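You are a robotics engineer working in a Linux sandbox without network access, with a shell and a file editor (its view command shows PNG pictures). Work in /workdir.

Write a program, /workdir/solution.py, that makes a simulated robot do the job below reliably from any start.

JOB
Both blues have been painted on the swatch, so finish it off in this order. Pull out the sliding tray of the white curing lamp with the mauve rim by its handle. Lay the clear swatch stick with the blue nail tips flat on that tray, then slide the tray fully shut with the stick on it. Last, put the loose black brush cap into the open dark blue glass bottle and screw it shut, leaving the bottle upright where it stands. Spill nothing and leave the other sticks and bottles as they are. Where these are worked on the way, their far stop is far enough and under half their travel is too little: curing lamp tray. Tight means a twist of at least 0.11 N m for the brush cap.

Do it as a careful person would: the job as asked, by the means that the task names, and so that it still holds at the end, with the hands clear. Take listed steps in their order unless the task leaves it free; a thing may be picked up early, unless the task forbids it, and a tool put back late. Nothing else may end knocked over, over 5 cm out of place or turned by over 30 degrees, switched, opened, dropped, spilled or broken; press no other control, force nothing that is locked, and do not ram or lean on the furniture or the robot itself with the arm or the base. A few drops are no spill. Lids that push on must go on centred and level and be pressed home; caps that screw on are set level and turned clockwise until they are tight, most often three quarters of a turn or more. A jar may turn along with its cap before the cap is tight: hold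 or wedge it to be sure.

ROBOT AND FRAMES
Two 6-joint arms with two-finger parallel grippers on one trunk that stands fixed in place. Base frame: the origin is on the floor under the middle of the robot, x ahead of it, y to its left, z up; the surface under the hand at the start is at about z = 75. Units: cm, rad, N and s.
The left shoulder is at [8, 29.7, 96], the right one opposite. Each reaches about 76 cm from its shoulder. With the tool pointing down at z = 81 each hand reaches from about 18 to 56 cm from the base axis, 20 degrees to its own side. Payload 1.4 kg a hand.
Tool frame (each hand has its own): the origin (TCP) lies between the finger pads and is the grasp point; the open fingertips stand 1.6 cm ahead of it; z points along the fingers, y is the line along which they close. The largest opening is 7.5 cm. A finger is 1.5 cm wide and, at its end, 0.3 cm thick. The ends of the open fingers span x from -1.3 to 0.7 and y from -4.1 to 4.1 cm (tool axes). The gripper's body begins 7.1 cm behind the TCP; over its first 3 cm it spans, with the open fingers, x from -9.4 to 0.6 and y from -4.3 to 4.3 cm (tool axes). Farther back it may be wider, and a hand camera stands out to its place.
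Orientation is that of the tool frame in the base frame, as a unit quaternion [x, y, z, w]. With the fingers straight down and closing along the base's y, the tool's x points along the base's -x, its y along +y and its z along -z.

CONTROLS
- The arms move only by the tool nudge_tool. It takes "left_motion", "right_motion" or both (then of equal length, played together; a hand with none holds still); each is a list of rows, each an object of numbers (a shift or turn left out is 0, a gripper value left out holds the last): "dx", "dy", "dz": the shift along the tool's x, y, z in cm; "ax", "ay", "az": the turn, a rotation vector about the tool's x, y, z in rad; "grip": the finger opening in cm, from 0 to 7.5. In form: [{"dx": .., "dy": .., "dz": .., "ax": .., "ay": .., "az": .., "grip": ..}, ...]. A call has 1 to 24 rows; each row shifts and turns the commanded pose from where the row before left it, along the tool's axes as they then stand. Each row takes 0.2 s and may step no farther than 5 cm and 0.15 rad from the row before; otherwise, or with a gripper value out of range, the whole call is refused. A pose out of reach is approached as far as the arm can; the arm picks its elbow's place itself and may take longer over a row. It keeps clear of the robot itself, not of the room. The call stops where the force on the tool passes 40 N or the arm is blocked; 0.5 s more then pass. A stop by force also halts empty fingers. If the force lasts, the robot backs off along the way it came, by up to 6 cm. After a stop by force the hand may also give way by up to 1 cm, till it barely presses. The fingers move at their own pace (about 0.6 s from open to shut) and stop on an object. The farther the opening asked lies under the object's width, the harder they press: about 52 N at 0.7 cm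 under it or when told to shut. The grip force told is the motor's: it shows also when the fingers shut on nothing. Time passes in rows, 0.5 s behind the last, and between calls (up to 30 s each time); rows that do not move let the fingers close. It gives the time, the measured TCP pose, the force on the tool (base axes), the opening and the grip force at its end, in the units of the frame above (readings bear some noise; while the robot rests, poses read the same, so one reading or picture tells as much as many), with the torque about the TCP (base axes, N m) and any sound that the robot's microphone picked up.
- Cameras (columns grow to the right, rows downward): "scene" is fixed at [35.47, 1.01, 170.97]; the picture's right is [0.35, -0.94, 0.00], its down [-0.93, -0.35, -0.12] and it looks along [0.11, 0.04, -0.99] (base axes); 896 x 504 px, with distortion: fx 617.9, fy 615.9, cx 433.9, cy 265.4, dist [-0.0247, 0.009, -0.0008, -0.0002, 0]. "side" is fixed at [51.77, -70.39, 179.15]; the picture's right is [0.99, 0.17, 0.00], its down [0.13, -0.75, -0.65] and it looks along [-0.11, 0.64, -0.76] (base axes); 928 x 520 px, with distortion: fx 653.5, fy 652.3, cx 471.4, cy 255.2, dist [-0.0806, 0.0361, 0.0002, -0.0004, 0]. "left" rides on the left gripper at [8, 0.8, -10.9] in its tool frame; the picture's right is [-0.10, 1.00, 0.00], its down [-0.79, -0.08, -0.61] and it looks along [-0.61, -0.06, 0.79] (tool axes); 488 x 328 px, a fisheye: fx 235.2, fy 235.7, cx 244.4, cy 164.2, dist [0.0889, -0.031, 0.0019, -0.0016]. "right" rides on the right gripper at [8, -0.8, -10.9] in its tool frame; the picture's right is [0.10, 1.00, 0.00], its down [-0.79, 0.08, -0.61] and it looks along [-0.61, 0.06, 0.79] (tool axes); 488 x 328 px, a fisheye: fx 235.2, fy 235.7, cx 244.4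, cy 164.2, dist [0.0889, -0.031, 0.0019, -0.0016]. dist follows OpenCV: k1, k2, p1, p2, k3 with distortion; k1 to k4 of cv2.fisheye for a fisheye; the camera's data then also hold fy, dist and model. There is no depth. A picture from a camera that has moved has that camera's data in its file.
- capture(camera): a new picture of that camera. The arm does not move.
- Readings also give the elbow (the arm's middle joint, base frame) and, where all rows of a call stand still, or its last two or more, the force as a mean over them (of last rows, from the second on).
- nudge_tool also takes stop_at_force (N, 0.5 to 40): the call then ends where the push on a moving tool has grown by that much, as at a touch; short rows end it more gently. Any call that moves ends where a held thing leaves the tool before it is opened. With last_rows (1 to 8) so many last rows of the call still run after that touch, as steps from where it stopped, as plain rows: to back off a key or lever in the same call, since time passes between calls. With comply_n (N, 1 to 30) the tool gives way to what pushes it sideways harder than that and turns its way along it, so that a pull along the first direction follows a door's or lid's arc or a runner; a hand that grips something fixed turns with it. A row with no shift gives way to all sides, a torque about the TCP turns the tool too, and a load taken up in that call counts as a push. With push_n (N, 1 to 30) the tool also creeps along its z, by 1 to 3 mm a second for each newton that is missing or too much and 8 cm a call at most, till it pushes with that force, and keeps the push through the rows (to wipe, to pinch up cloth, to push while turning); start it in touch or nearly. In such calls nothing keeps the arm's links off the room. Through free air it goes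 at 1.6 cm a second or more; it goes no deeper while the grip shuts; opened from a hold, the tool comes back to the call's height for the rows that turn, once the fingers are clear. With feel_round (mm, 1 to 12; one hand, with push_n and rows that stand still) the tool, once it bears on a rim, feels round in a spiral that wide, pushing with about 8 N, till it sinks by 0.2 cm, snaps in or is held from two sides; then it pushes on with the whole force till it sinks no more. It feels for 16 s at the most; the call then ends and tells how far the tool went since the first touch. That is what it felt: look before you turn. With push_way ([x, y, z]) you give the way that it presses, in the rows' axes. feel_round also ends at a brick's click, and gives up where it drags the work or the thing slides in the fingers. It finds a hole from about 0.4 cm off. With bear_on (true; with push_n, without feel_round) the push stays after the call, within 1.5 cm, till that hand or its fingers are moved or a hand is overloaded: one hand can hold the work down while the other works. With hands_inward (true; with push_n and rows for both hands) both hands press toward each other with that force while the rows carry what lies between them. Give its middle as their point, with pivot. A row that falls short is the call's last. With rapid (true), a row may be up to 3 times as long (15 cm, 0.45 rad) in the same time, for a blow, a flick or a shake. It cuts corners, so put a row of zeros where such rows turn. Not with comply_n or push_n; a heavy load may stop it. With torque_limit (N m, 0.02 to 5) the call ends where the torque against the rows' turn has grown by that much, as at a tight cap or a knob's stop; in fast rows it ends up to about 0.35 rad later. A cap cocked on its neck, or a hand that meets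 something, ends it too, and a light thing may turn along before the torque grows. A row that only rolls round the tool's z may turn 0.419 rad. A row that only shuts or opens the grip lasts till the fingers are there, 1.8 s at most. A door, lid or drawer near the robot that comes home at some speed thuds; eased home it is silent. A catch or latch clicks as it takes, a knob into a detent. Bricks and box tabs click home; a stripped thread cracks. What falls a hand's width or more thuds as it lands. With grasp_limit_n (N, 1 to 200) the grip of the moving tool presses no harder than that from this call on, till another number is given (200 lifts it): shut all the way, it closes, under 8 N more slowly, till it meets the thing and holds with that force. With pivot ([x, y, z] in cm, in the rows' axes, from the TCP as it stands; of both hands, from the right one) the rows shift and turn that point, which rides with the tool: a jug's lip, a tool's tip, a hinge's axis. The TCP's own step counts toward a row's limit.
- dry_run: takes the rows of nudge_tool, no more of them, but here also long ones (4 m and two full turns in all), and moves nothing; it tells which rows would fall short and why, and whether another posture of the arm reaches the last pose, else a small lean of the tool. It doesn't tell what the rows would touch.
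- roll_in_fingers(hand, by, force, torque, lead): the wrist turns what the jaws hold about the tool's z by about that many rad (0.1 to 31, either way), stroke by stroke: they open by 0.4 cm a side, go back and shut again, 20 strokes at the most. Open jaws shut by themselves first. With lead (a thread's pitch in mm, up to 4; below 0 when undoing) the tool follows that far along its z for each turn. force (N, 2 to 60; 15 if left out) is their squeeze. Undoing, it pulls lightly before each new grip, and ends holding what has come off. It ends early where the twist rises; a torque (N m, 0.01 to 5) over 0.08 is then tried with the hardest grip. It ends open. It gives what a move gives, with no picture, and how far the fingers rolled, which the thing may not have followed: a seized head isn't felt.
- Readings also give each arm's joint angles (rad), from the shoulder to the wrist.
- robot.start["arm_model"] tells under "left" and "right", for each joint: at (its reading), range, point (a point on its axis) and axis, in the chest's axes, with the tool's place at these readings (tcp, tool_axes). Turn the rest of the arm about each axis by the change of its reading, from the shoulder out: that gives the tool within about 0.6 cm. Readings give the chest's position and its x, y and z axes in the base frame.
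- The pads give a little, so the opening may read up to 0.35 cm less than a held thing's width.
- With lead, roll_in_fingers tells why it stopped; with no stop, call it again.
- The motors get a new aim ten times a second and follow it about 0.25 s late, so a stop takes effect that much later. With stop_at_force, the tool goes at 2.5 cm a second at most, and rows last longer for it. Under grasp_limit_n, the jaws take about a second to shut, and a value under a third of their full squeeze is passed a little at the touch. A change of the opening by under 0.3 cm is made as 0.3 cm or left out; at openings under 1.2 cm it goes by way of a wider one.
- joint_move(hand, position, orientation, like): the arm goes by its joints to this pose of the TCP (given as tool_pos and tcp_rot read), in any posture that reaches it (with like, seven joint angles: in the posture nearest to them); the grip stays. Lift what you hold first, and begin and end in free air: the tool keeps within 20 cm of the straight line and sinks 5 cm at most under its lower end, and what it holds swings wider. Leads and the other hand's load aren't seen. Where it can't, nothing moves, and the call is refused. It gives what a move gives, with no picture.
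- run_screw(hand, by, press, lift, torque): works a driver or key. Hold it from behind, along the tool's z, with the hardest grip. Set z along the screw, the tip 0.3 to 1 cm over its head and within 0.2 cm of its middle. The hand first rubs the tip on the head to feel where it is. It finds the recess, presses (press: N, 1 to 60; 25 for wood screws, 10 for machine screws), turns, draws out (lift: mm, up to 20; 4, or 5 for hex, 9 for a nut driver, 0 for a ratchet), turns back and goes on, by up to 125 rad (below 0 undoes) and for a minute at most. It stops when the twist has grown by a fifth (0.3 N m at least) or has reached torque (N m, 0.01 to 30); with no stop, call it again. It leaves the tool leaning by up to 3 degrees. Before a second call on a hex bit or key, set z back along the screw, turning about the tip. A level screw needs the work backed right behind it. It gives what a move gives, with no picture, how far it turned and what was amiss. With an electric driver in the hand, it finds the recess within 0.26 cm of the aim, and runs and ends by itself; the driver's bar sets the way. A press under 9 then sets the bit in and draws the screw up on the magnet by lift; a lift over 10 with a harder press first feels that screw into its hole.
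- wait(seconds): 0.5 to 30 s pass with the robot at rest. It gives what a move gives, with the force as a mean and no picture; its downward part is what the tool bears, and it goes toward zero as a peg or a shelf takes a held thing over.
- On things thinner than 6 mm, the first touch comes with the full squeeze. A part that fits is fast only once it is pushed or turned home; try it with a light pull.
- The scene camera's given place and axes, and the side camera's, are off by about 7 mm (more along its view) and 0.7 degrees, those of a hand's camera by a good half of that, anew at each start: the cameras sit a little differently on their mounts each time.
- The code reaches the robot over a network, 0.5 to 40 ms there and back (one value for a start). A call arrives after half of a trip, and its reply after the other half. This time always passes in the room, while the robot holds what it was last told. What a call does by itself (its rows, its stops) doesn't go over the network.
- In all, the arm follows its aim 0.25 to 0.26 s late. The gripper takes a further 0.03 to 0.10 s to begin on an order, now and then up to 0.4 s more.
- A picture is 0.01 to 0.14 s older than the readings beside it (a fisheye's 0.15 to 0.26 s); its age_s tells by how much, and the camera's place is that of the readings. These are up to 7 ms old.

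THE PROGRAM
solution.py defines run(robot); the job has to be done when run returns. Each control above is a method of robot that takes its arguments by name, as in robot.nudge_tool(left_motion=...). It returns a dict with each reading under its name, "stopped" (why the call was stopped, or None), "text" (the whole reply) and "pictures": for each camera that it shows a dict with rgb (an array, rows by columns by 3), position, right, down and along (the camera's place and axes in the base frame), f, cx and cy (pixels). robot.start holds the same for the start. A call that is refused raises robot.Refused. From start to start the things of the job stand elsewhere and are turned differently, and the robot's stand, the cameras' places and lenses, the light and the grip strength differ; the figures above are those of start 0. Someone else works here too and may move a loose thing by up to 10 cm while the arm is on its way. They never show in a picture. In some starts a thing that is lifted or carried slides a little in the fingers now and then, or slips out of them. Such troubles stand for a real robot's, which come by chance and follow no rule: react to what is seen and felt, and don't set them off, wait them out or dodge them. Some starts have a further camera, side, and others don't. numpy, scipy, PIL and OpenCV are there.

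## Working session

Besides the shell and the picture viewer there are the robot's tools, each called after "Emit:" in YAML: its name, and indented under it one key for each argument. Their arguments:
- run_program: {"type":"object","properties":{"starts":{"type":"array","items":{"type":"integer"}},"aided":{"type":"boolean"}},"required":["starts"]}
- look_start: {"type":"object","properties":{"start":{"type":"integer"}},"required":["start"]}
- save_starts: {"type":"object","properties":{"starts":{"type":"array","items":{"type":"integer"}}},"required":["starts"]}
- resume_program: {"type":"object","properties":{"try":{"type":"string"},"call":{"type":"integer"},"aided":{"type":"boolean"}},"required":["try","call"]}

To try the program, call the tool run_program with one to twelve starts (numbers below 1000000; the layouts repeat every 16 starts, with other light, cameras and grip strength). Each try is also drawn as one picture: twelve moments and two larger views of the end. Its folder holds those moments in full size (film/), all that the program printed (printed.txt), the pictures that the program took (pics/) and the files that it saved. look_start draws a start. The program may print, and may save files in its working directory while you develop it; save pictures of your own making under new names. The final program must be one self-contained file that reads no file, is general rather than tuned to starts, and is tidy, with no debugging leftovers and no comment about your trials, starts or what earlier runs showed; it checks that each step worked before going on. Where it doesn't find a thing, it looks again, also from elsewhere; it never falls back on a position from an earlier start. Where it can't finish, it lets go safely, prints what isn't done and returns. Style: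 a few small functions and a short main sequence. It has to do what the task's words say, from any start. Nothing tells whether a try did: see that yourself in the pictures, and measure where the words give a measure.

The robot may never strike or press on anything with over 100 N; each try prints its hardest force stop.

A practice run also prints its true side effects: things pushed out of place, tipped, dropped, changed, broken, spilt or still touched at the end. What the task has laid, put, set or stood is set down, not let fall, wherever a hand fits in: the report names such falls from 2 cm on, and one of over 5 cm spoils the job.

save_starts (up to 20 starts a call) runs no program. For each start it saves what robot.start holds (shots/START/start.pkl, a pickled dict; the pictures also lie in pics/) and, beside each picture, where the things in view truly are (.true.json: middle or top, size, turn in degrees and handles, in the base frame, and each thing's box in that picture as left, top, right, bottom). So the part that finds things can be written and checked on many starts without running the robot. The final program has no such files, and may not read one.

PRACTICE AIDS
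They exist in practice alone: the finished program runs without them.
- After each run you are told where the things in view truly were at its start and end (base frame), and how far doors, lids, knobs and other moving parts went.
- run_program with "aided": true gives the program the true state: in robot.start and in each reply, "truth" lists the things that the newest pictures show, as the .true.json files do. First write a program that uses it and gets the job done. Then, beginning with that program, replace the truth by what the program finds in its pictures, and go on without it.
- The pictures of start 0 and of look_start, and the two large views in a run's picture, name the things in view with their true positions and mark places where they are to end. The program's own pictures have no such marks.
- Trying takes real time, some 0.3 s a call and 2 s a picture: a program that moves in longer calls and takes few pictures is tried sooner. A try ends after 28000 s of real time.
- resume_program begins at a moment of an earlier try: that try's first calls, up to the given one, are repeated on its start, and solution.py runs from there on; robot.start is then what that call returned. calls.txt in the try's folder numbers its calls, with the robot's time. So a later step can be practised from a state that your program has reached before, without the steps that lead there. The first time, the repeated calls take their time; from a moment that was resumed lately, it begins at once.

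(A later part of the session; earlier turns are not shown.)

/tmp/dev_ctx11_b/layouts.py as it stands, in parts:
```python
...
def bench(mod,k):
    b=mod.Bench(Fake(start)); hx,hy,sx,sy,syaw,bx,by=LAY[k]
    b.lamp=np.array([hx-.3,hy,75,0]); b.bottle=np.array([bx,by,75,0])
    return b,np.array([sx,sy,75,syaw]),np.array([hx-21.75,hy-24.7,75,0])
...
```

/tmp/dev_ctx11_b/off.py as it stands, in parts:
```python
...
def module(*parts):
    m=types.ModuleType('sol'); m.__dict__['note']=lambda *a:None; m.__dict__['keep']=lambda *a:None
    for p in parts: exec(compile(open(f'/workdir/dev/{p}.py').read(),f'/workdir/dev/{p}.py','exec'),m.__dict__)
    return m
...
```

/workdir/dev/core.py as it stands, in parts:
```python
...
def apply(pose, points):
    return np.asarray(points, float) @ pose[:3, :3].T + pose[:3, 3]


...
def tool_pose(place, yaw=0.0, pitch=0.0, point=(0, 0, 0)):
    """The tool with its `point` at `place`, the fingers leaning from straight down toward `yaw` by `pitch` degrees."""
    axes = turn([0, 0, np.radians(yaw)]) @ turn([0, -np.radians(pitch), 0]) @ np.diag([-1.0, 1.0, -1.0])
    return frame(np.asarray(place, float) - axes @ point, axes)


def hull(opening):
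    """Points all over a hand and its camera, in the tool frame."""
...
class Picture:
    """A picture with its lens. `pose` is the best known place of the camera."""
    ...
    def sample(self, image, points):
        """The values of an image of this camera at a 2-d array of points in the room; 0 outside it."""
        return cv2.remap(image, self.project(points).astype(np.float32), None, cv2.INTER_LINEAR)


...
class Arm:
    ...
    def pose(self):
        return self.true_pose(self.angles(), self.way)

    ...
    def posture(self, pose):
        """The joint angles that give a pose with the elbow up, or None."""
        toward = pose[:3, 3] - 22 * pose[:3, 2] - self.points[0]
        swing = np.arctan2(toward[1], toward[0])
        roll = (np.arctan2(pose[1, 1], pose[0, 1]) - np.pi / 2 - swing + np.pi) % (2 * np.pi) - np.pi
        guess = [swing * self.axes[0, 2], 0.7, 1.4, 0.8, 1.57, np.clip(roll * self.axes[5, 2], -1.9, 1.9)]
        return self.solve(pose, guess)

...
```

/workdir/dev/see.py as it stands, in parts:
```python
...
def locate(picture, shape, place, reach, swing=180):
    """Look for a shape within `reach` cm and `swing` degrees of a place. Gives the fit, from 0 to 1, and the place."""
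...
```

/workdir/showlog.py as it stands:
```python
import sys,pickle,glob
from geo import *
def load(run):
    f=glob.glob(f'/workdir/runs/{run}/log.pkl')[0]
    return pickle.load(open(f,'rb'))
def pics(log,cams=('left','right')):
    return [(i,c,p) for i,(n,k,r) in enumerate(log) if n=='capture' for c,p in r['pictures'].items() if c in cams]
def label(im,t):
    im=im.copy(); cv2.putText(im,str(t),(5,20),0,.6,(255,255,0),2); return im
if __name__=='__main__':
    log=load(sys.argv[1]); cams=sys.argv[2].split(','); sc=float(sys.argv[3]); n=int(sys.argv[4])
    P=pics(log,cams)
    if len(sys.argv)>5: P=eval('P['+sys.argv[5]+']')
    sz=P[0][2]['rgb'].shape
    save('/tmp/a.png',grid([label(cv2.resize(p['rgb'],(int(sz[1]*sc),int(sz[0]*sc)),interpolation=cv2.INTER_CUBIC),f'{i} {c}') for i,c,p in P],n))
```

View /tmp/m303.png

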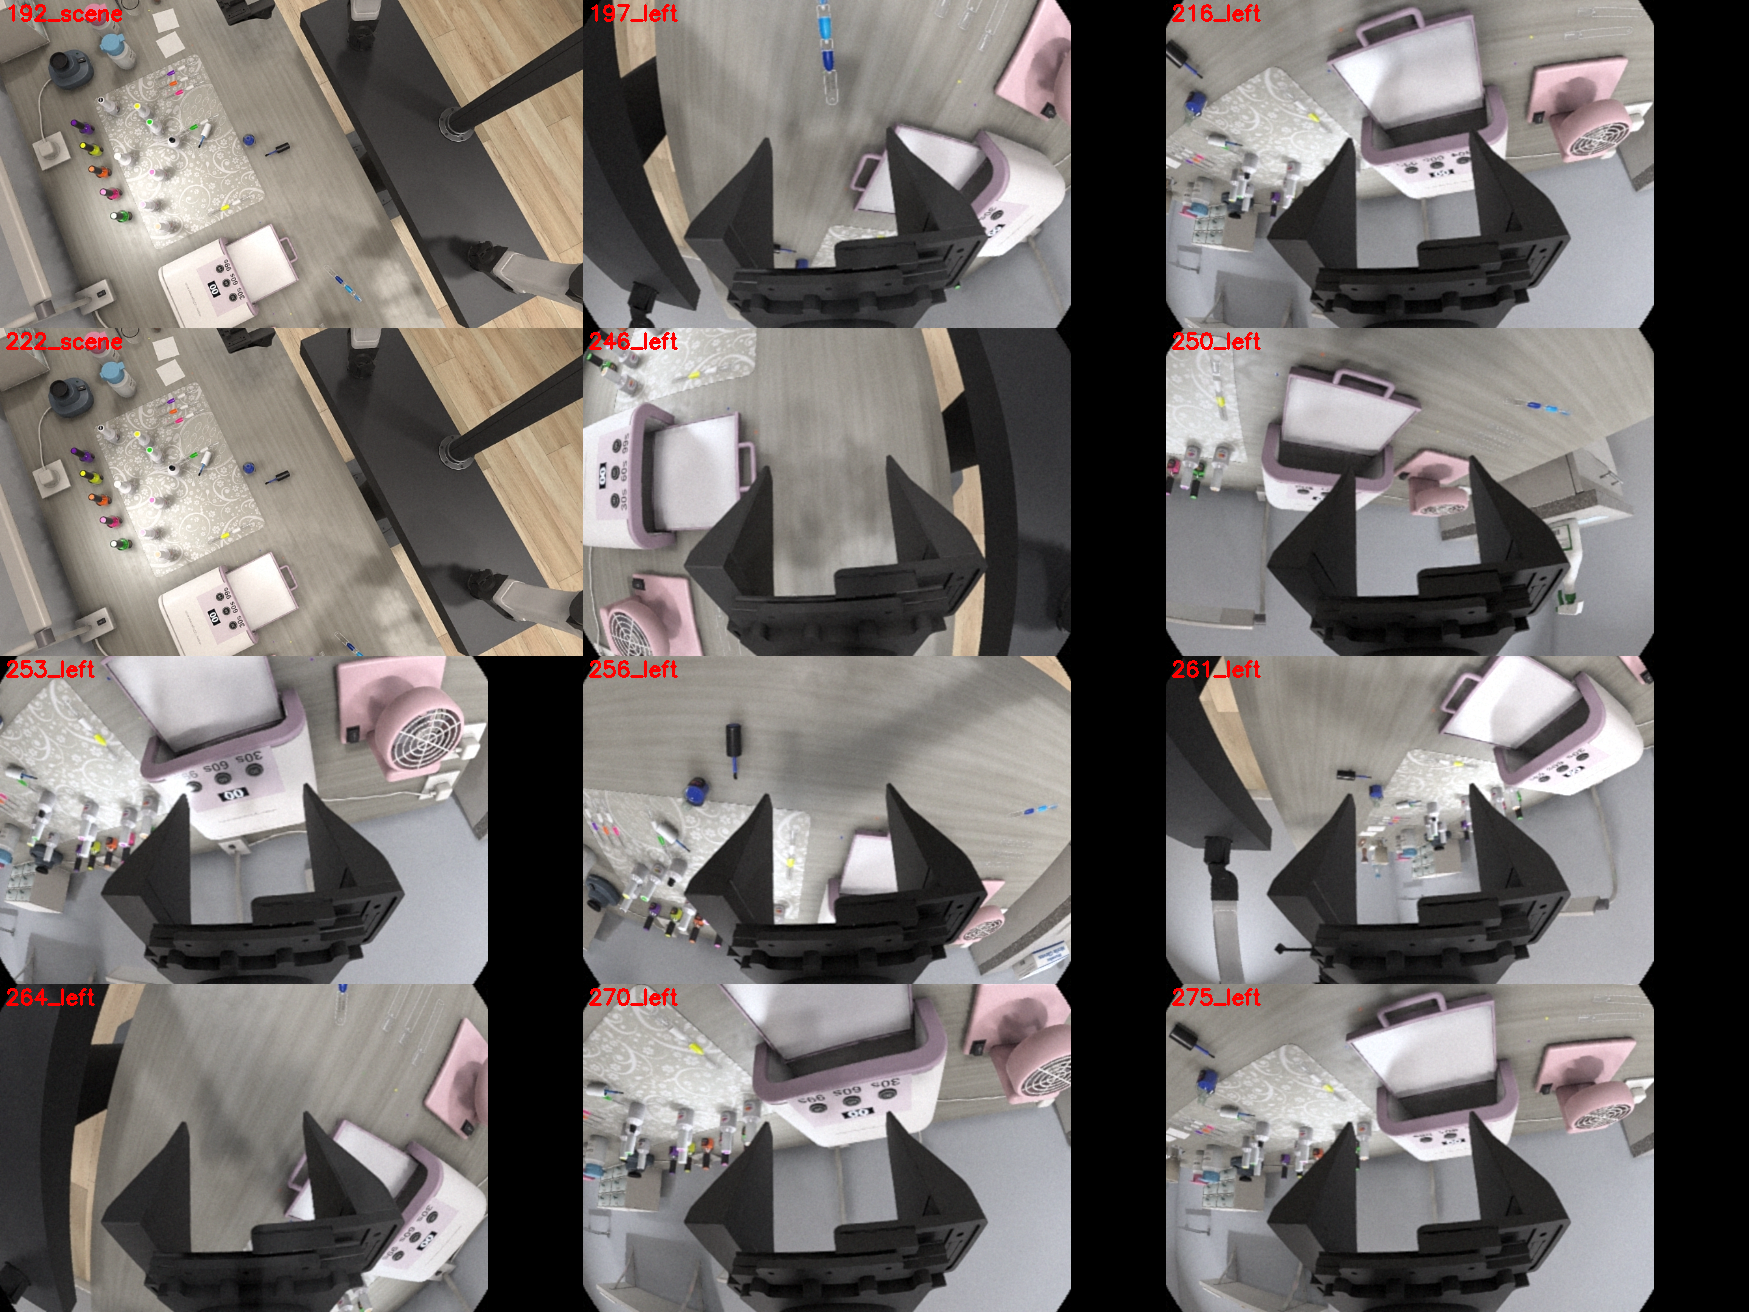

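```bash
cd /workdir && cat dev/off.py dev/tfind2.py; sed -n 60,200p dev/calib.py; ls runs | tr '\n' ' ' | fold -w 200 | tail -8
```

```text
import sys,pickle,types,glob; sys.path.insert(0,'/workdir')
import numpy as np
np.set_printoptions(precision=2,suppress=True,linewidth=170)
def module(*parts):
    m=types.ModuleType('sol'); m.__dict__['note']=lambda *a:None; m.__dict__['keep']=lambda *a:None
    for p in parts: exec(compile(open(f'/workdir/dev/{p}.py').read(),f'/workdir/dev/{p}.py','exec'),m.__dict__)
    return m
class Fake:
    def __init__(s,start): s.start=start
import sys,time; sys.path.insert(0,'/workdir')
from dev.cache import *
from itertools import product
mod=module('core','calib','see','bench')
for run in RUNS[int(sys.argv[1])::2]:
    log,arms,scene,shots,P=cached(run,mod); T=true(log); h=T['curing lamp tray']['handles'][0]
    th=mod.LAMP; t0=time.time()
    fits=sorted([(*mod.locate(p,th.shape,[x,y,75,0],17,th.swing),p.i) for p,x,y in product([scene]+shots,(33,60),(-18,14))],key=lambda f:-f[0])
    good=[f for f in fits if np.hypot(*(f[1][:2]-h[:2]))<2]; bad=[f for f in fits if np.hypot(*(f[1][:2]-h[:2]))>4]
    print(run,' '.join('%d:%.2f %s'%(i,a,b[[0,1,3]]-[*h[:2],0]) for a,b,i in good[:3]),'BAD %.2f %s'%bad[0][:2],'%.0fs'%(time.time()-t0),flush=True)
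    tips = FINGERTIP * [[1, -1, 1], [1, 1, 1]] + np.outer([-0.5, 0.5], [0, arm.read("opening"), 0])
    pixels = []
    for u, v in pictures[0].project(apply(pictures[0].pose @ np.linalg.inv(arm.camera), tips)).astype(int):
        window = cv2.resize(light[v - 25:v + 25, u - 25:u + 25], None, fx=4, fy=4, interpolation=cv2.INTER_CUBIC)
        limit = (np.median(window[:40]) + np.percentile(window, 4)) / 2
        _, parts, stats, _ = cv2.connectedComponentsWithStats(np.uint8(window < limit))
        rows, columns = np.nonzero(parts == 1 + stats[1:, 4].argmax())
        pixels.append(np.array([columns[rows < rows.min() + 8].mean(), rows.min()]) / 4 + [u - 25.4, v - 25.4])
    arm.clear[:] = cv2.erode(np.float32(light > 0.55 * np.median(light[:120])), np.ones((7, 7)))
    return tips, np.array(pixels)


def calibrate(arms, scene, shots):
    """Find the arms' joint offsets and all cameras' places from how their pictures fit together on the table top.

    Gives the share of the hands' pictures that agree with the result.
    """
    own = [[shot for shot in shots if shot.arm is arm] for arm in arms]
    fingers = [find_fingers(arm, pictures) for arm, pictures in zip(arms, own)]
    in_turn = [pair for pictures in own for pair in zip(pictures, pictures[-1:] + pictures)]
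    pairs = [(shot, scene) for shot in shots] + in_turn + list(zip(*own))
    spread = np.r_[Arm.SPREAD, Arm.SPREAD, 0.7, 0.7, 1.2, [0.012] * 3]

    def misses(errors, ties):
        *own_errors, mount = np.split(errors * spread, [15, 30])
        for arm, values in zip(arms, own_errors):
            arm.assume(values)
        scene.pose = scene.told @ frame(mount[:3], turn(mount[3:]))
        for shot in shots:
            shot.pose = shot.arm.true_pose(shot.angles, shot.way) @ shot.arm.camera
        return [np.einsum("nij,nj->ni", weights, picture.project(other.hit(rays, TABLE)) - found)
                for picture, other, rays, found, weights in ties]

    def cost(errors, ties, scale):
        miss = np.vstack(misses(errors, ties))
        size = np.linalg.norm(miss, axis=1, keepdims=True) / scale + 1e-9
        tips = [pictures[0].project(apply(pictures[0].pose @ np.linalg.inv(arm.camera), points)) - pixels
                for arm, pictures, (points, pixels) in zip(arms, own, fingers)]
        return np.r_[(0.3 * miss * np.sqrt(np.log1p(size ** 2)) / size).ravel(), 2 * np.ravel(tips), errors]

    errors = np.zeros(36)
    for half, search, blur, scales in ((20, 32, 2.0, (20, 6)), (14, 12, 1.5, (3,)), (10, 4, 1.2, (1,))):
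        ties = [tie for pair in pairs if (tie := tie_points(*pair, half, search, blur))]
        if not ties:
            return 0.0
        for scale in scales:
            errors = least_squares(cost, errors, args=(ties, scale), max_nfev=12, ftol=1e-4).x
    note('calib', errors[:15], errors[15:30], errors[30:])
    agreeing = [(np.linalg.norm(miss, axis=1) < 1.5).sum() for miss in misses(errors, ties)]
    return np.mean([sum(count for count, tie in zip(agreeing, ties) if shot in tie[:2]) > 40 for shot in shots])
tart0 020_start9 021_start0 022_start0 022_start37 022_start42 022_start9 023_start1 023_start2 024_start0 024_start2 024_start21 024_start28 024_start3 024_start6 025_start0 025_start21 025_start3 02
6_start0 026_start21 027_start0 027_start21 028_start16 028_start21 029_start16 029_start21 030_start16 030_start21 031_start16 031_start21 032_start35 032_start37 032_start40 032_start45 033_start49 
033_start55 034_start43 034_start44 034_start49 035_start43 035_start44 036_start100 036_start102 036_start103 036_start104 036_start105 036_start107 036_start109 036_start37 037_start102 037_start104
 037_start106 037_start109 037_start111 037_start112 037_start113 037_start114 038_start101 038_start102 038_start108 038_start110 038_start111 038_start114 038_start115 038_start37 039_start101 039_s
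tart106 039_start111 039_start114 040_start101 040_start111 040_start3 040_start7 041_start200 041_start201 041_start202 041_start203 041_start204 041_start205 041_start206 041_start207 042_start200 0
42_start208 042_start209 042_start210 042_start211 042_start212 042_start213 042_start214 042_start215 043_start111 043_start205 043_start209 043_start214 044_start111 044_start209 044_start214 044_st
art217 044_start218 044_start219 045_start214 045_start220 045_start221 045_start222 045_start223 045_start224 045_start226 045_start228 045_start233 046_start209 046_start221 046_start223 046_start23
3 047_start300 047_start301 047_start302 047_start303 047_start304 047_start305 047_start306 047_start307 047_start308 047_start309 
```

```bash
cd /workdir && cp -r dev /tmp/dev_ctx12_a && cat > dev/cover.py <<'E'
import sys; sys.path.insert(0,'/workdir')
from dev.layouts import *
import cv2
mod=module('core','calib','see','bench')
b,_,_=bench(mod,0)
log=load('045_start220')
# finger mask from a start picture
X,Y=np.meshgrid(np.arange(66,17,-3.),np.arange(54,-55,-3.),indexing='ij')
T=np.dstack([X,Y,np.full(X.shape,75.3)])
def cover(V):
    n=np.zeros(X.shape,int)
    for arm in b.arms:
        pics=[mod.Picture(r['pictures'][arm.side]) for nm,k,r in log if nm=='capture' and arm.side in r['pictures']][:6]
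        light=np.max([p.rgb.mean(-1) for p in pics],0); clear=cv2.erode(np.float32(light>.55*np.median(light[:120])),np.ones((21,21)),borderValue=0)
        p=pics[0]
        for *pl,yaw,pitch in V[arm.side]:
            P=mod.tool_pose(pl,yaw,pitch); ok=arm.posture(P) is not None
            print(arm.side,pl,yaw,pitch,ok,'low %.1f'%mod.apply(P,mod.hull(7.5))[:,2].min(),(P@arm.camera)[:3,3])
            if not ok: continue
            p.pose=P@arm.camera; e=p.pose[:3,3]; d=np.linalg.norm(T-e,axis=-1)
            n+=(p.sample(clear,T)>.99)&(d<1.55*(e[2]-75))&(d<46)
    for x,row in zip(X[:,0],n): print('%3d'%x,' '.join(str(v) if v else '.' for v in row))
    print('    '+' '.join('|' if y%15==0 else ' ' for y in Y[0]),' y=54..-54')
cover(mod.SURVEY)
cover({"right":[(40,-26,97,-70,10),(40,-24,97,-40,-25),(38,-10,97,0,10),(36,-10,97,0,-25)],"left":[(40,26,97,70,10),(40,24,97,40,-25),(38,10,97,0,10),(36,10,97,0,-25)]})
cover({"right":[(40,-22,96,0,15),(36,-22,96,0,-25)],"left":[(40,22,96,0,15),(36,22,96,0,-25)]})
E
python3 dev/cover.py
```

```text
right [34, -10, 89] -25 -30 True low 87.3 [ 32.29 -10.12 102.5 ]
right [50, -5, 93] 15 22 True low 91.4 [ 39.05  -8.79 100.13]
right [39, -16, 93] 90 10 True low 91.4 [ 39.83 -25.82 102.38]
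right [35, -7, 91] 22 32 True low 89.4 [ 23.61 -12.5   96.01]
right [35, -21, 89] -80 10 True low 87.4 [ 32.48 -11.47  98.38]
right [36, -4, 90] -72 -40 True low 88.2 [ 35.48  -5.08 103.55]
left [34, 14, 92] 90 -42 True low 89.9 [ 33.22  15.37 105.48]
left [38, 10, 90] 35 34 True low 88.4 [27.11  3.33 94.59]
left [55, 14, 93] -14 20 True low 91.4 [ 44.27  17.48 100.54]
left [33, -5, 90] 14 0 True low 88.4 [ 25.05  -6.18 100.93]
left [36, 14, 93] -65 35 True low 91.5 [31.29 25.95 97.37]
left [34, 15, 90] -60 -15 True low 88.3 [ 32.23  19.63 102.63]
 66 . . . . . . 1 1 1 1 2 2 2 2 2 3 3 3 3 3 2 3 3 3 2 2 . . . . . . . . . . .
 63 . . . . . 1 1 2 3 3 3 3 3 3 3 4 4 4 4 4 3 2 2 3 2 2 1 . . . . . . . . . .
 60 . . . . 1 1 3 3 3 3 2 2 3 4 4 4 4 4 4 4 4 3 3 3 2 1 1 1 1 . . . . . . . .
 57 . . . . . 1 1 2 2 1 2 4 3 4 4 4 4 4 5 4 4 5 3 3 3 2 2 1 1 . . . . . . . .
 54 . . . . . 1 1 1 1 1 1 2 3 4 6 4 4 5 5 5 5 6 4 3 3 2 2 1 . . . . . . . . .
 51 . . . . . 1 1 1 1 1 2 2 3 4 4 5 4 5 4 5 5 7 5 2 2 1 1 1 . . . . . . . . .
 48 . . . . . . 1 1 1 1 2 2 4 4 5 5 5 5 5 4 5 6 6 3 3 2 2 1 . . . . . . . . .
 45 . . . . . . . 1 1 1 2 2 5 4 5 5 8 6 5 6 6 8 7 5 4 3 3 2 . 1 1 . . . . . .
 42 . . . . . . . . 1 1 3 6 6 6 5 6 7 7 4 5 6 7 6 4 5 3 2 2 2 1 1 . . . . . .
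 39 . . . . . . . . 1 1 2 7 7 7 6 6 7 7 6 6 7 6 5 4 4 2 2 2 2 2 1 . 1 . . . .
 36 . . . . . . . . . 1 2 5 6 5 5 7 8 7 7 6 7 6 4 3 3 2 2 2 2 2 1 2 1 . . . .
 33 . . . . . . . . . 1 2 5 5 5 5 7 8 8 8 5 5 5 4 3 3 3 2 2 2 3 3 2 1 . . . .
 30 . . . . . . . . . . 3 4 4 5 5 7 6 7 5 4 4 4 3 2 3 4 3 3 2 2 2 1 1 . . . .
 27 . . . . . . . . . . 2 3 3 4 5 4 6 5 5 3 4 4 3 3 4 4 3 3 3 2 1 1 1 . . . .
 24 . . . . . . . . . . 1 3 3 3 5 5 5 5 3 4 4 3 2 2 3 3 2 2 3 2 2 1 . . . . .
 21 . . . . . . . . . . 1 2 2 2 4 3 4 5 5 4 4 4 2 2 2 3 3 2 3 3 2 1 . . . . .
 18 . . . . . . 1 . . . . 1 1 1 3 3 4 4 3 4 3 4 3 3 3 3 3 3 3 3 1 1 . . . . .
          |         |         |         |         |         |         |        y=54..-54
right [40, -26, 97] -70 10 True low 95.4 [ 35.86 -17.05 106.38]
right [40, -24, 97] -40 -25 False low 95.3 [ 37.42 -22.92 110.31]
right [38, -10, 97] 0 10 True low 95.4 [ 28.18 -10.83 106.38]
right [36, -10, 97] 0 -25 False low 95.3 [ 33.33 -10.83 110.31]
left [40, 26, 97] 70 10 True low 95.4 [ 35.92  17.08 106.38]
left [40, 24, 97] 40 -25 False low 95.3 [ 37.48  22.91 110.29]
left [38, 10, 97] 0 10 True low 95.4 [ 28.22  10.78 106.38]
left [36, 10, 97] 0 -25 False low 95.3 [ 33.37  10.78 110.29]
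 66 . . . . . . . . 1 1 1 1 1 1 1 1 1 . . . 1 1 1 1 1 1 1 1 1 . . . . . . . .
 63 . . . . . . . 1 1 1 1 1 1 1 1 1 1 . . . 1 1 1 1 1 1 1 1 1 1 1 . . . . . .
 60 . . . . . . . 1 1 1 1 1 1 2 2 2 1 1 2 1 1 2 2 2 2 1 1 1 1 1 . . . . . . .
 57 . . . . 1 . . 1 1 2 1 1 1 2 2 1 1 1 2 1 1 1 2 2 1 1 1 2 1 1 . . 1 . . . .
 54 . . . 1 1 1 1 1 2 2 2 1 1 2 1 2 1 1 2 1 1 2 1 2 1 1 2 2 2 1 1 1 1 1 . . .
 51 . . . 1 1 1 1 2 2 2 2 2 2 1 2 2 2 2 2 1 2 2 2 1 2 2 2 2 2 2 1 1 1 1 . . .
 48 . . 1 1 1 1 2 2 2 2 2 2 2 2 2 2 2 2 2 2 2 2 2 2 2 2 2 2 2 2 2 1 1 1 1 . .
 45 . . 1 1 1 2 2 2 2 2 2 2 2 2 2 2 2 2 2 2 2 2 2 2 2 2 2 2 2 2 2 2 1 1 1 . .
 42 . . 1 1 1 2 2 2 2 2 2 1 2 2 2 2 2 2 2 2 2 2 2 2 2 2 2 2 2 2 2 2 1 1 1 . .
 39 . . . . 2 2 2 2 2 2 2 2 2 2 2 2 2 2 2 2 2 2 2 2 2 2 2 2 2 2 2 2 2 1 . . .
 36 . . . . 1 2 2 2 2 2 2 2 2 2 2 2 2 2 2 2 2 2 2 2 2 2 2 2 2 2 2 2 2 . . . .
 33 . . . 1 2 1 1 1 1 1 . 1 1 1 1 1 1 1 2 1 1 1 1 1 1 1 . 1 1 1 1 1 2 1 . . .
 30 . . 1 1 1 1 1 1 1 1 . 1 1 1 1 . . . . . . . 1 1 1 1 . 1 1 1 1 1 1 1 1 . .
 27 . . 1 1 1 1 1 1 1 . . 1 1 . . . . . . . . . . . 1 1 . . 1 1 1 1 1 1 1 . .
 24 . . 1 1 1 1 1 1 1 . . . . . . . . . . . . . . . . . . . 1 1 1 1 1 1 1 . .
 21 . . . 1 1 1 1 1 1 . . . . . . . . . . . . . . . . . . . 1 1 1 1 1 1 . . .
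 18 . . . 1 1 1 1 1 1 . . . . . . . . . . . . . . . . . . . 1 1 1 1 1 1 . . .
          |         |         |         |         |         |         |        y=54..-54
right [40, -22, 96] 0 15 True low 94.4 [ 29.4  -22.83 104.48]
right [36, -22, 96] 0 -25 False low 94.3 [ 33.33 -22.83 109.31]
left [40, 22, 96] 0 15 True low 94.4 [ 29.44  22.78 104.49]
left [36, 22, 96] 0 -25 False low 94.3 [ 33.37  22.78 109.29]
 66 . . . . . . . . . . . . . . . . . . . . . . . . . . . . . . . . . . . . .
 63 . . . . . . . . . 1 1 1 1 1 . . . . . . . . . 1 1 1 1 1 1 . . . . . . . .
 60 . . . . . 1 . . . 1 1 1 1 1 1 . . . . . . . 1 1 1 1 1 1 . . . 1 . . . . .
 57 . . . . 1 1 1 . . 1 1 1 1 1 1 . . 1 . 1 1 . 1 1 1 1 1 1 . . 1 1 1 . . . .
 54 . . . 1 1 1 1 1 1 1 1 1 1 1 1 1 1 1 2 1 1 1 1 1 1 1 1 1 1 1 1 1 1 1 . . .
 51 . . 1 1 1 1 1 1 1 1 1 1 1 1 1 1 1 2 2 2 1 1 1 1 1 1 1 1 1 1 1 1 1 1 1 . .
 48 . 1 1 1 1 1 1 1 1 1 1 1 1 1 1 1 2 2 2 2 2 1 1 1 1 1 1 1 1 1 1 1 1 1 1 1 .
 45 1 1 1 1 1 1 1 1 1 1 1 1 1 1 1 1 2 2 2 2 2 1 1 1 1 1 1 1 1 1 1 1 1 1 1 1 1
 42 1 1 1 1 1 1 1 1 1 1 1 1 1 1 1 2 2 2 2 2 2 2 1 1 1 1 1 1 1 1 1 1 1 1 1 1 1
 39 1 1 1 1 1 1 1 1 1 1 1 1 1 1 1 2 2 2 2 2 2 2 1 1 1 1 1 1 1 1 1 1 1 1 1 1 1
 36 . . . . . . . . . . . . . . . 2 2 2 2 2 2 2 . . . . . . . . . . . . . . 1
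 33 . . . . . . . . . . . . . . 1 1 1 1 2 1 1 1 1 . . . . . . . . . . . . . .
 30 . . . . . . . . . . . . . . . . . . . . . . . . . . . . . . . . . . . . .
 27 . . . . . . . . . . . . . . . . . . . . . . . . . . . . . . . . . . . . .
 24 . . . . . . . . . . . . . . . . . . . . . . . . . . . . . . . . . . . . .
 21 . . . . . . . . . . . . . . . . . . . . . . . . . . . . . . . . . . . . .
 18 . . . . . . . . . . . . . . . . . . . . . . . . . . . . . . . . . . . . .
          |         |         |         |         |         |         |        y=54..-54
```

```bash
cd /workdir && sed -i '/^cover(/d' dev/cover.py && cat >> dev/cover.py <<'E'
cover({"right":[(32,-36,93,0,-22),(36,-36,95,0,15)],"left":[(32,36,93,0,-22),(36,36,95,0,15)]})
cover({"right":[(36,-30,95,-90,0),(33,-33,94,0,-15)],"left":[(36,30,95,90,0),(33,33,94,0,-15)]})
E
python3 dev/cover.py; cat dev/cache.py
```

```text
right [32, -36, 93] 0 -22 False low 91.3 [ 28.64 -36.83 106.16]
right [36, -36, 95] 0 15 True low 93.4 [ 25.4  -36.83 103.48]
left [32, 36, 93] 0 -22 False low 91.3 [ 28.68  36.78 106.13]
left [36, 36, 95] 0 15 True low 93.4 [ 25.44  36.78 103.49]
 66 . . . . . . . . . . . . . . . . . . . . . . . . . . . . . . . . . . . . .
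 63 . . . . . . . . . . . . . . . . . . . . . . . . . . . . . . . . . . . . .
 60 . . . . . . . . . . . . . . . . . . . . . . . . . . . . . . . . . . . . .
 57 . . . . 1 1 1 1 1 1 . . . . . . . . . . . . . . . . . 1 1 1 1 1 1 . . . .
 54 1 1 . . 1 1 1 1 1 1 . . . . . . . . . . . . . . . . . 1 1 1 1 1 1 . . 1 1
 51 1 1 1 . 1 1 1 1 1 1 . . 1 1 . . . . . . . . . 1 1 1 1 1 1 1 1 1 1 1 1 1 1
 48 1 1 1 1 1 1 1 1 1 1 1 1 1 1 1 . . . . . . . 1 1 1 1 1 1 1 1 1 1 1 1 1 1 1
 45 1 1 1 1 1 1 1 1 1 1 1 1 1 1 1 1 . . . . . . 1 1 1 1 1 1 1 1 1 1 1 1 1 1 1
 42 1 1 1 1 1 1 1 1 1 1 1 1 1 1 1 1 . . . . . 1 1 1 1 1 1 1 1 1 1 1 1 1 1 1 1
 39 1 1 1 1 1 1 1 1 1 1 1 1 1 1 1 1 1 . . . 1 1 1 1 1 1 1 1 1 1 1 1 1 1 1 1 1
 36 1 1 1 1 1 1 1 1 1 1 1 1 1 1 1 1 1 . . . 1 1 1 1 1 1 1 1 1 1 1 1 1 1 1 1 1
 33 . . . . . . . . 1 1 1 1 1 1 1 1 1 . . . 1 1 1 1 1 1 1 1 1 . . . . . . . .
 30 . . . . . . . . . . . . 1 1 1 1 1 . . . 1 1 1 1 1 . . . . . . . . . . . .
 27 . . . . . . . . . . . . . . . 1 . . . . . 1 . . . . . . . . . . . . . . .
 24 . . . . . . . . . . . . . . . . . . . . . . . . . . . . . . . . . . . . .
 21 . . . . . . . . . . . . . . . . . . . . . . . . . . . . . . . . . . . . .
 18 . . . . . . . . . . . . . . . . . . . . . . . . . . . . . . . . . . . . .
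          |         |         |         |         |         |         |        y=54..-54
right [36, -30, 95] -90 0 True low 93.4 [ 35.17 -21.96 105.94]
right [33, -33, 94] 0 -15 True low 92.3 [ 28.06 -33.83 106.65]
left [36, 30, 95] 90 0 True low 93.4 [ 35.22  22.   105.93]
left [33, 33, 94] 0 -15 True low 92.3 [ 28.1   33.78 106.63]
 66 . . . . . . 1 1 1 1 1 1 1 1 . . . . . . . . . 1 1 1 1 1 1 1 1 . . . . . .
 63 . . . . 1 1 1 1 1 1 1 1 1 . . . . . . . . . . . 1 1 1 1 1 1 1 1 1 . . . .
 60 . . . 1 1 1 1 1 1 1 1 1 1 . . . . . . . . . . . 1 1 2 2 1 1 1 1 1 1 . . .
 57 . . . . 1 1 1 1 1 2 2 2 1 . . . . . . . . . . . 1 1 2 2 1 1 1 1 1 . . . .
 54 . . . . . 1 1 1 1 2 2 1 . . . . . . . . . . . . . 1 2 2 2 2 2 2 1 . . . .
 51 . . . . . 1 2 2 2 2 2 1 . . . . . . . . . . . . . 1 2 2 2 2 2 2 . . . . .
 48 . . . . . 1 2 2 2 2 2 1 . . . . . . . . . . . . . 1 2 2 2 2 2 1 . . . . .
 45 2 1 1 1 1 . 2 2 2 2 2 . . . . . . . . . 1 . . . . . 1 2 2 2 2 1 . 1 1 1 2
 42 2 2 1 1 1 1 2 2 2 2 2 . . . . 1 1 . . . 1 1 1 . . . 1 2 2 2 2 2 1 1 1 2 2
 39 2 2 2 1 1 1 2 2 2 2 1 . . . 1 1 1 1 . 1 1 1 1 1 . . 1 2 2 2 2 2 1 1 2 2 2
 36 2 2 2 2 1 1 2 2 2 2 1 . 1 1 1 1 1 1 . 1 1 1 1 1 1 . 1 2 2 2 2 2 1 2 2 2 2
 33 2 2 2 2 2 2 2 2 2 2 2 1 1 1 1 1 1 1 . 1 1 1 1 1 1 1 2 2 2 2 2 2 2 2 2 2 2
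 30 2 2 2 1 1 1 2 2 2 2 2 1 1 1 1 1 1 1 . 1 1 1 1 1 1 1 2 2 2 2 2 2 2 2 2 2 2
 27 1 1 1 1 1 1 2 2 2 2 2 1 1 1 1 1 1 1 . 1 1 1 1 1 1 1 2 2 2 2 2 1 1 1 1 1 1
 24 1 1 1 1 1 2 2 2 2 2 2 1 1 1 1 1 1 1 . 1 1 1 1 1 1 1 2 2 2 2 2 2 1 1 1 1 1
 21 1 1 1 1 2 2 2 2 2 2 2 1 1 1 1 1 1 1 . 1 1 1 1 1 1 1 2 2 2 2 2 2 2 1 1 1 1
 18 . . . 1 1 1 1 1 1 1 1 . 1 1 1 1 1 1 . 1 1 1 1 1 1 . 1 1 1 1 1 1 1 1 . . .
          |         |         |         |         |         |         |        y=54..-54
import sys; sys.path.insert(0,'/workdir')
from recal import *
import os
def cached(run,mod,force=False):
    log,arms,scene,shots,P=rebuild(run,mod); f=f'/tmp/cal_{run}.pkl'
    if force or not os.path.exists(f):
        keep=[]; mod.note=lambda *a:keep.append(a); ok=mod.calibrate(arms,scene,shots); e=np.concatenate(keep[-1][1:]); mod.note=lambda *a:None
        print(run,ok,(e**2).sum(),'\n',e[:15],'\n',e[15:30],e[30:])
        pickle.dump((e,scene.pose,[shots[0].clear,shots[6].clear]),open(f,'wb'))
    e,scene.pose,clear=pickle.load(open(f,'rb'))
    for k,a in enumerate(arms): a.assume(e[15*k:15*k+15]*a.SPREAD); a.clear=clear[k]
    repose(P,scene)
    for p in P.values():
        if hasattr(p,'arm'): p.clear=p.arm.clear
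    return log,arms,scene,shots,P
RUNS=['011_start21','011_start28','011_start3','011_start17']+['010_start2','010_start3','010_start8','010_start11','010_start21','010_start28','008_start1','009_start0','015_start0','015_start9']
def true(log):
    T={}
    for n,k,r in log[:62]:
        for t in r.get('truth',[]):
            if t['name']=='brush cap' and t['centre'][0]>50: continue
            T.setdefault(t['name'],t)
    return T
if __name__=='__main__':
    mod=module('core','calib')
    for r in RUNS[int(sys.argv[1])::2]: cached(r,mod,True)
```

```bash
cd /workdir && cat > dev/twide.py <<'E'
import sys,time,glob,json; sys.path.insert(0,'/workdir')
from dev.off import *
from showlog import load
from itertools import product
mod=module('core','calib','see','bench')
runs=sorted(r.split('/')[-1] for p in ('041','042','045','036') for r in glob.glob(f'/workdir/runs/{p}_*'))
for run in runs[int(sys.argv[1])::2]:
    log=load(run); caps=[r for n,k,r in log if n=='capture' and 'scene' in r['pictures']]
    r=caps[0]; p=mod.Picture(r['pictures']['scene']); out=[]; t0=time.time()
    for th,name in((mod.STICK,'blue swatch stick'),(mod.CAP,'brush cap'),(mod.BOTTLE,'blue polish bottle')):
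        T=[t for t in r['truth'] if t['name']==name and t['centre'][0]<52]
        fits=[mod.locate(p,th.shape,[x,y,75,0],17,th.swing) for x,y in product((33,60),(0,32,-32))]
        near=lambda f:T and np.hypot(*(f[1][:2]-T[0]['centre'][:2]))<4
        good=max([f[0] for f in fits if near(f)],default=0); bad=max([f for f in fits if not near(f)],key=lambda f:f[0])
        out.append('%.2f|%.2f%s'%(good,bad[0],bad[1][:2].round() if bad[0]>th.least-.1 else ''))
    print(run,*out,'%.0fs'%(time.time()-t0),flush=True)
E
(python3 dev/twide.py 0 > /tmp/w0 & python3 dev/twide.py 1 > /tmp/w1; wait); cat /tmp/w0 /tmp/w1
```

```text
036_start100 0.87|0.11 0.76|0.22 0.90|0.27 1s
036_start103 0.86|0.10 0.75|0.25 0.90|0.51 1s
036_start105 0.88|0.04 0.85|0.16 0.76|0.24 1s
036_start109 0.86|0.07 0.75|0.10 0.61|0.52 2s
041_start200 0.87|0.09 0.80|0.20 0.93|0.17 1s
041_start202 0.86|0.08 0.79|0.16 0.89|0.48 1s
041_start204 0.86|0.23 0.73|0.25 0.90|0.48 2s
041_start206 0.88|0.01 0.84|0.11 0.92|0.26 2s
042_start200 0.87|0.09 0.80|0.20 0.92|0.18 1s
042_start209 0.88|0.11 0.82|0.17 0.93|0.24 1s
042_start211 0.83|0.04 0.68|0.08 0.40|0.47 1s
042_start213 0.85|0.00 0.82|0.28 0.81|0.29 1s
042_start215 0.87|0.21 0.84|0.09 0.92|0.49 1s
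045_start220 0.86|0.10 0.80|0.00 0.92|0.49 2s
045_start222 0.88|0.11 0.81|0.17 0.91|0.22 2s
045_start224 0.88|0.13 0.84|0.24 0.89|0.55 1s
045_start228 0.85|0.05 0.74|0.22 0.91|0.22 1s
036_start102 0.87|0.10 0.82|0.28 0.92|0.52 1s
036_start104 0.87|0.08 0.70|0.45 0.91|0.55 2s
036_start107 0.88|0.21 0.80|0.19 0.93|0.53 1s
036_start37 0.88|0.23 0.78|0.28 0.91|0.23 1s
041_start201 0.86|0.05 0.72|0.11 0.91|0.20 1s
041_start203 0.84|0.27 0.69|0.12 0.84|0.46 1s
041_start205 0.87|0.02 0.84|0.12 0.88|0.50 2s
041_start207 0.89|0.01 0.84|0.16 0.93|0.52 2s
042_start208 0.88|0.30 0.83|0.25 0.58|0.52 1s
042_start210 0.88|0.12 0.83|0.29 0.91|0.25 2s
042_start212 0.88|0.10 0.76|0.26 0.93|0.23 1s
042_start214 0.85|0.08 0.75|0.11 0.91|0.51 1s
045_start214 0.85|0.08 0.75|0.11 0.91|0.51 1s
045_start221 0.87|0.10 0.79|0.23 0.92|0.51 2s
045_start223 0.88|0.03 0.85|0.22 0.93|0.53 1s
045_start226 0.87|0.15 0.83|0.24 0.92|0.28 1s
045_start233 0.87|0.13 0.81|0.11 0.90|0.21 1s
```

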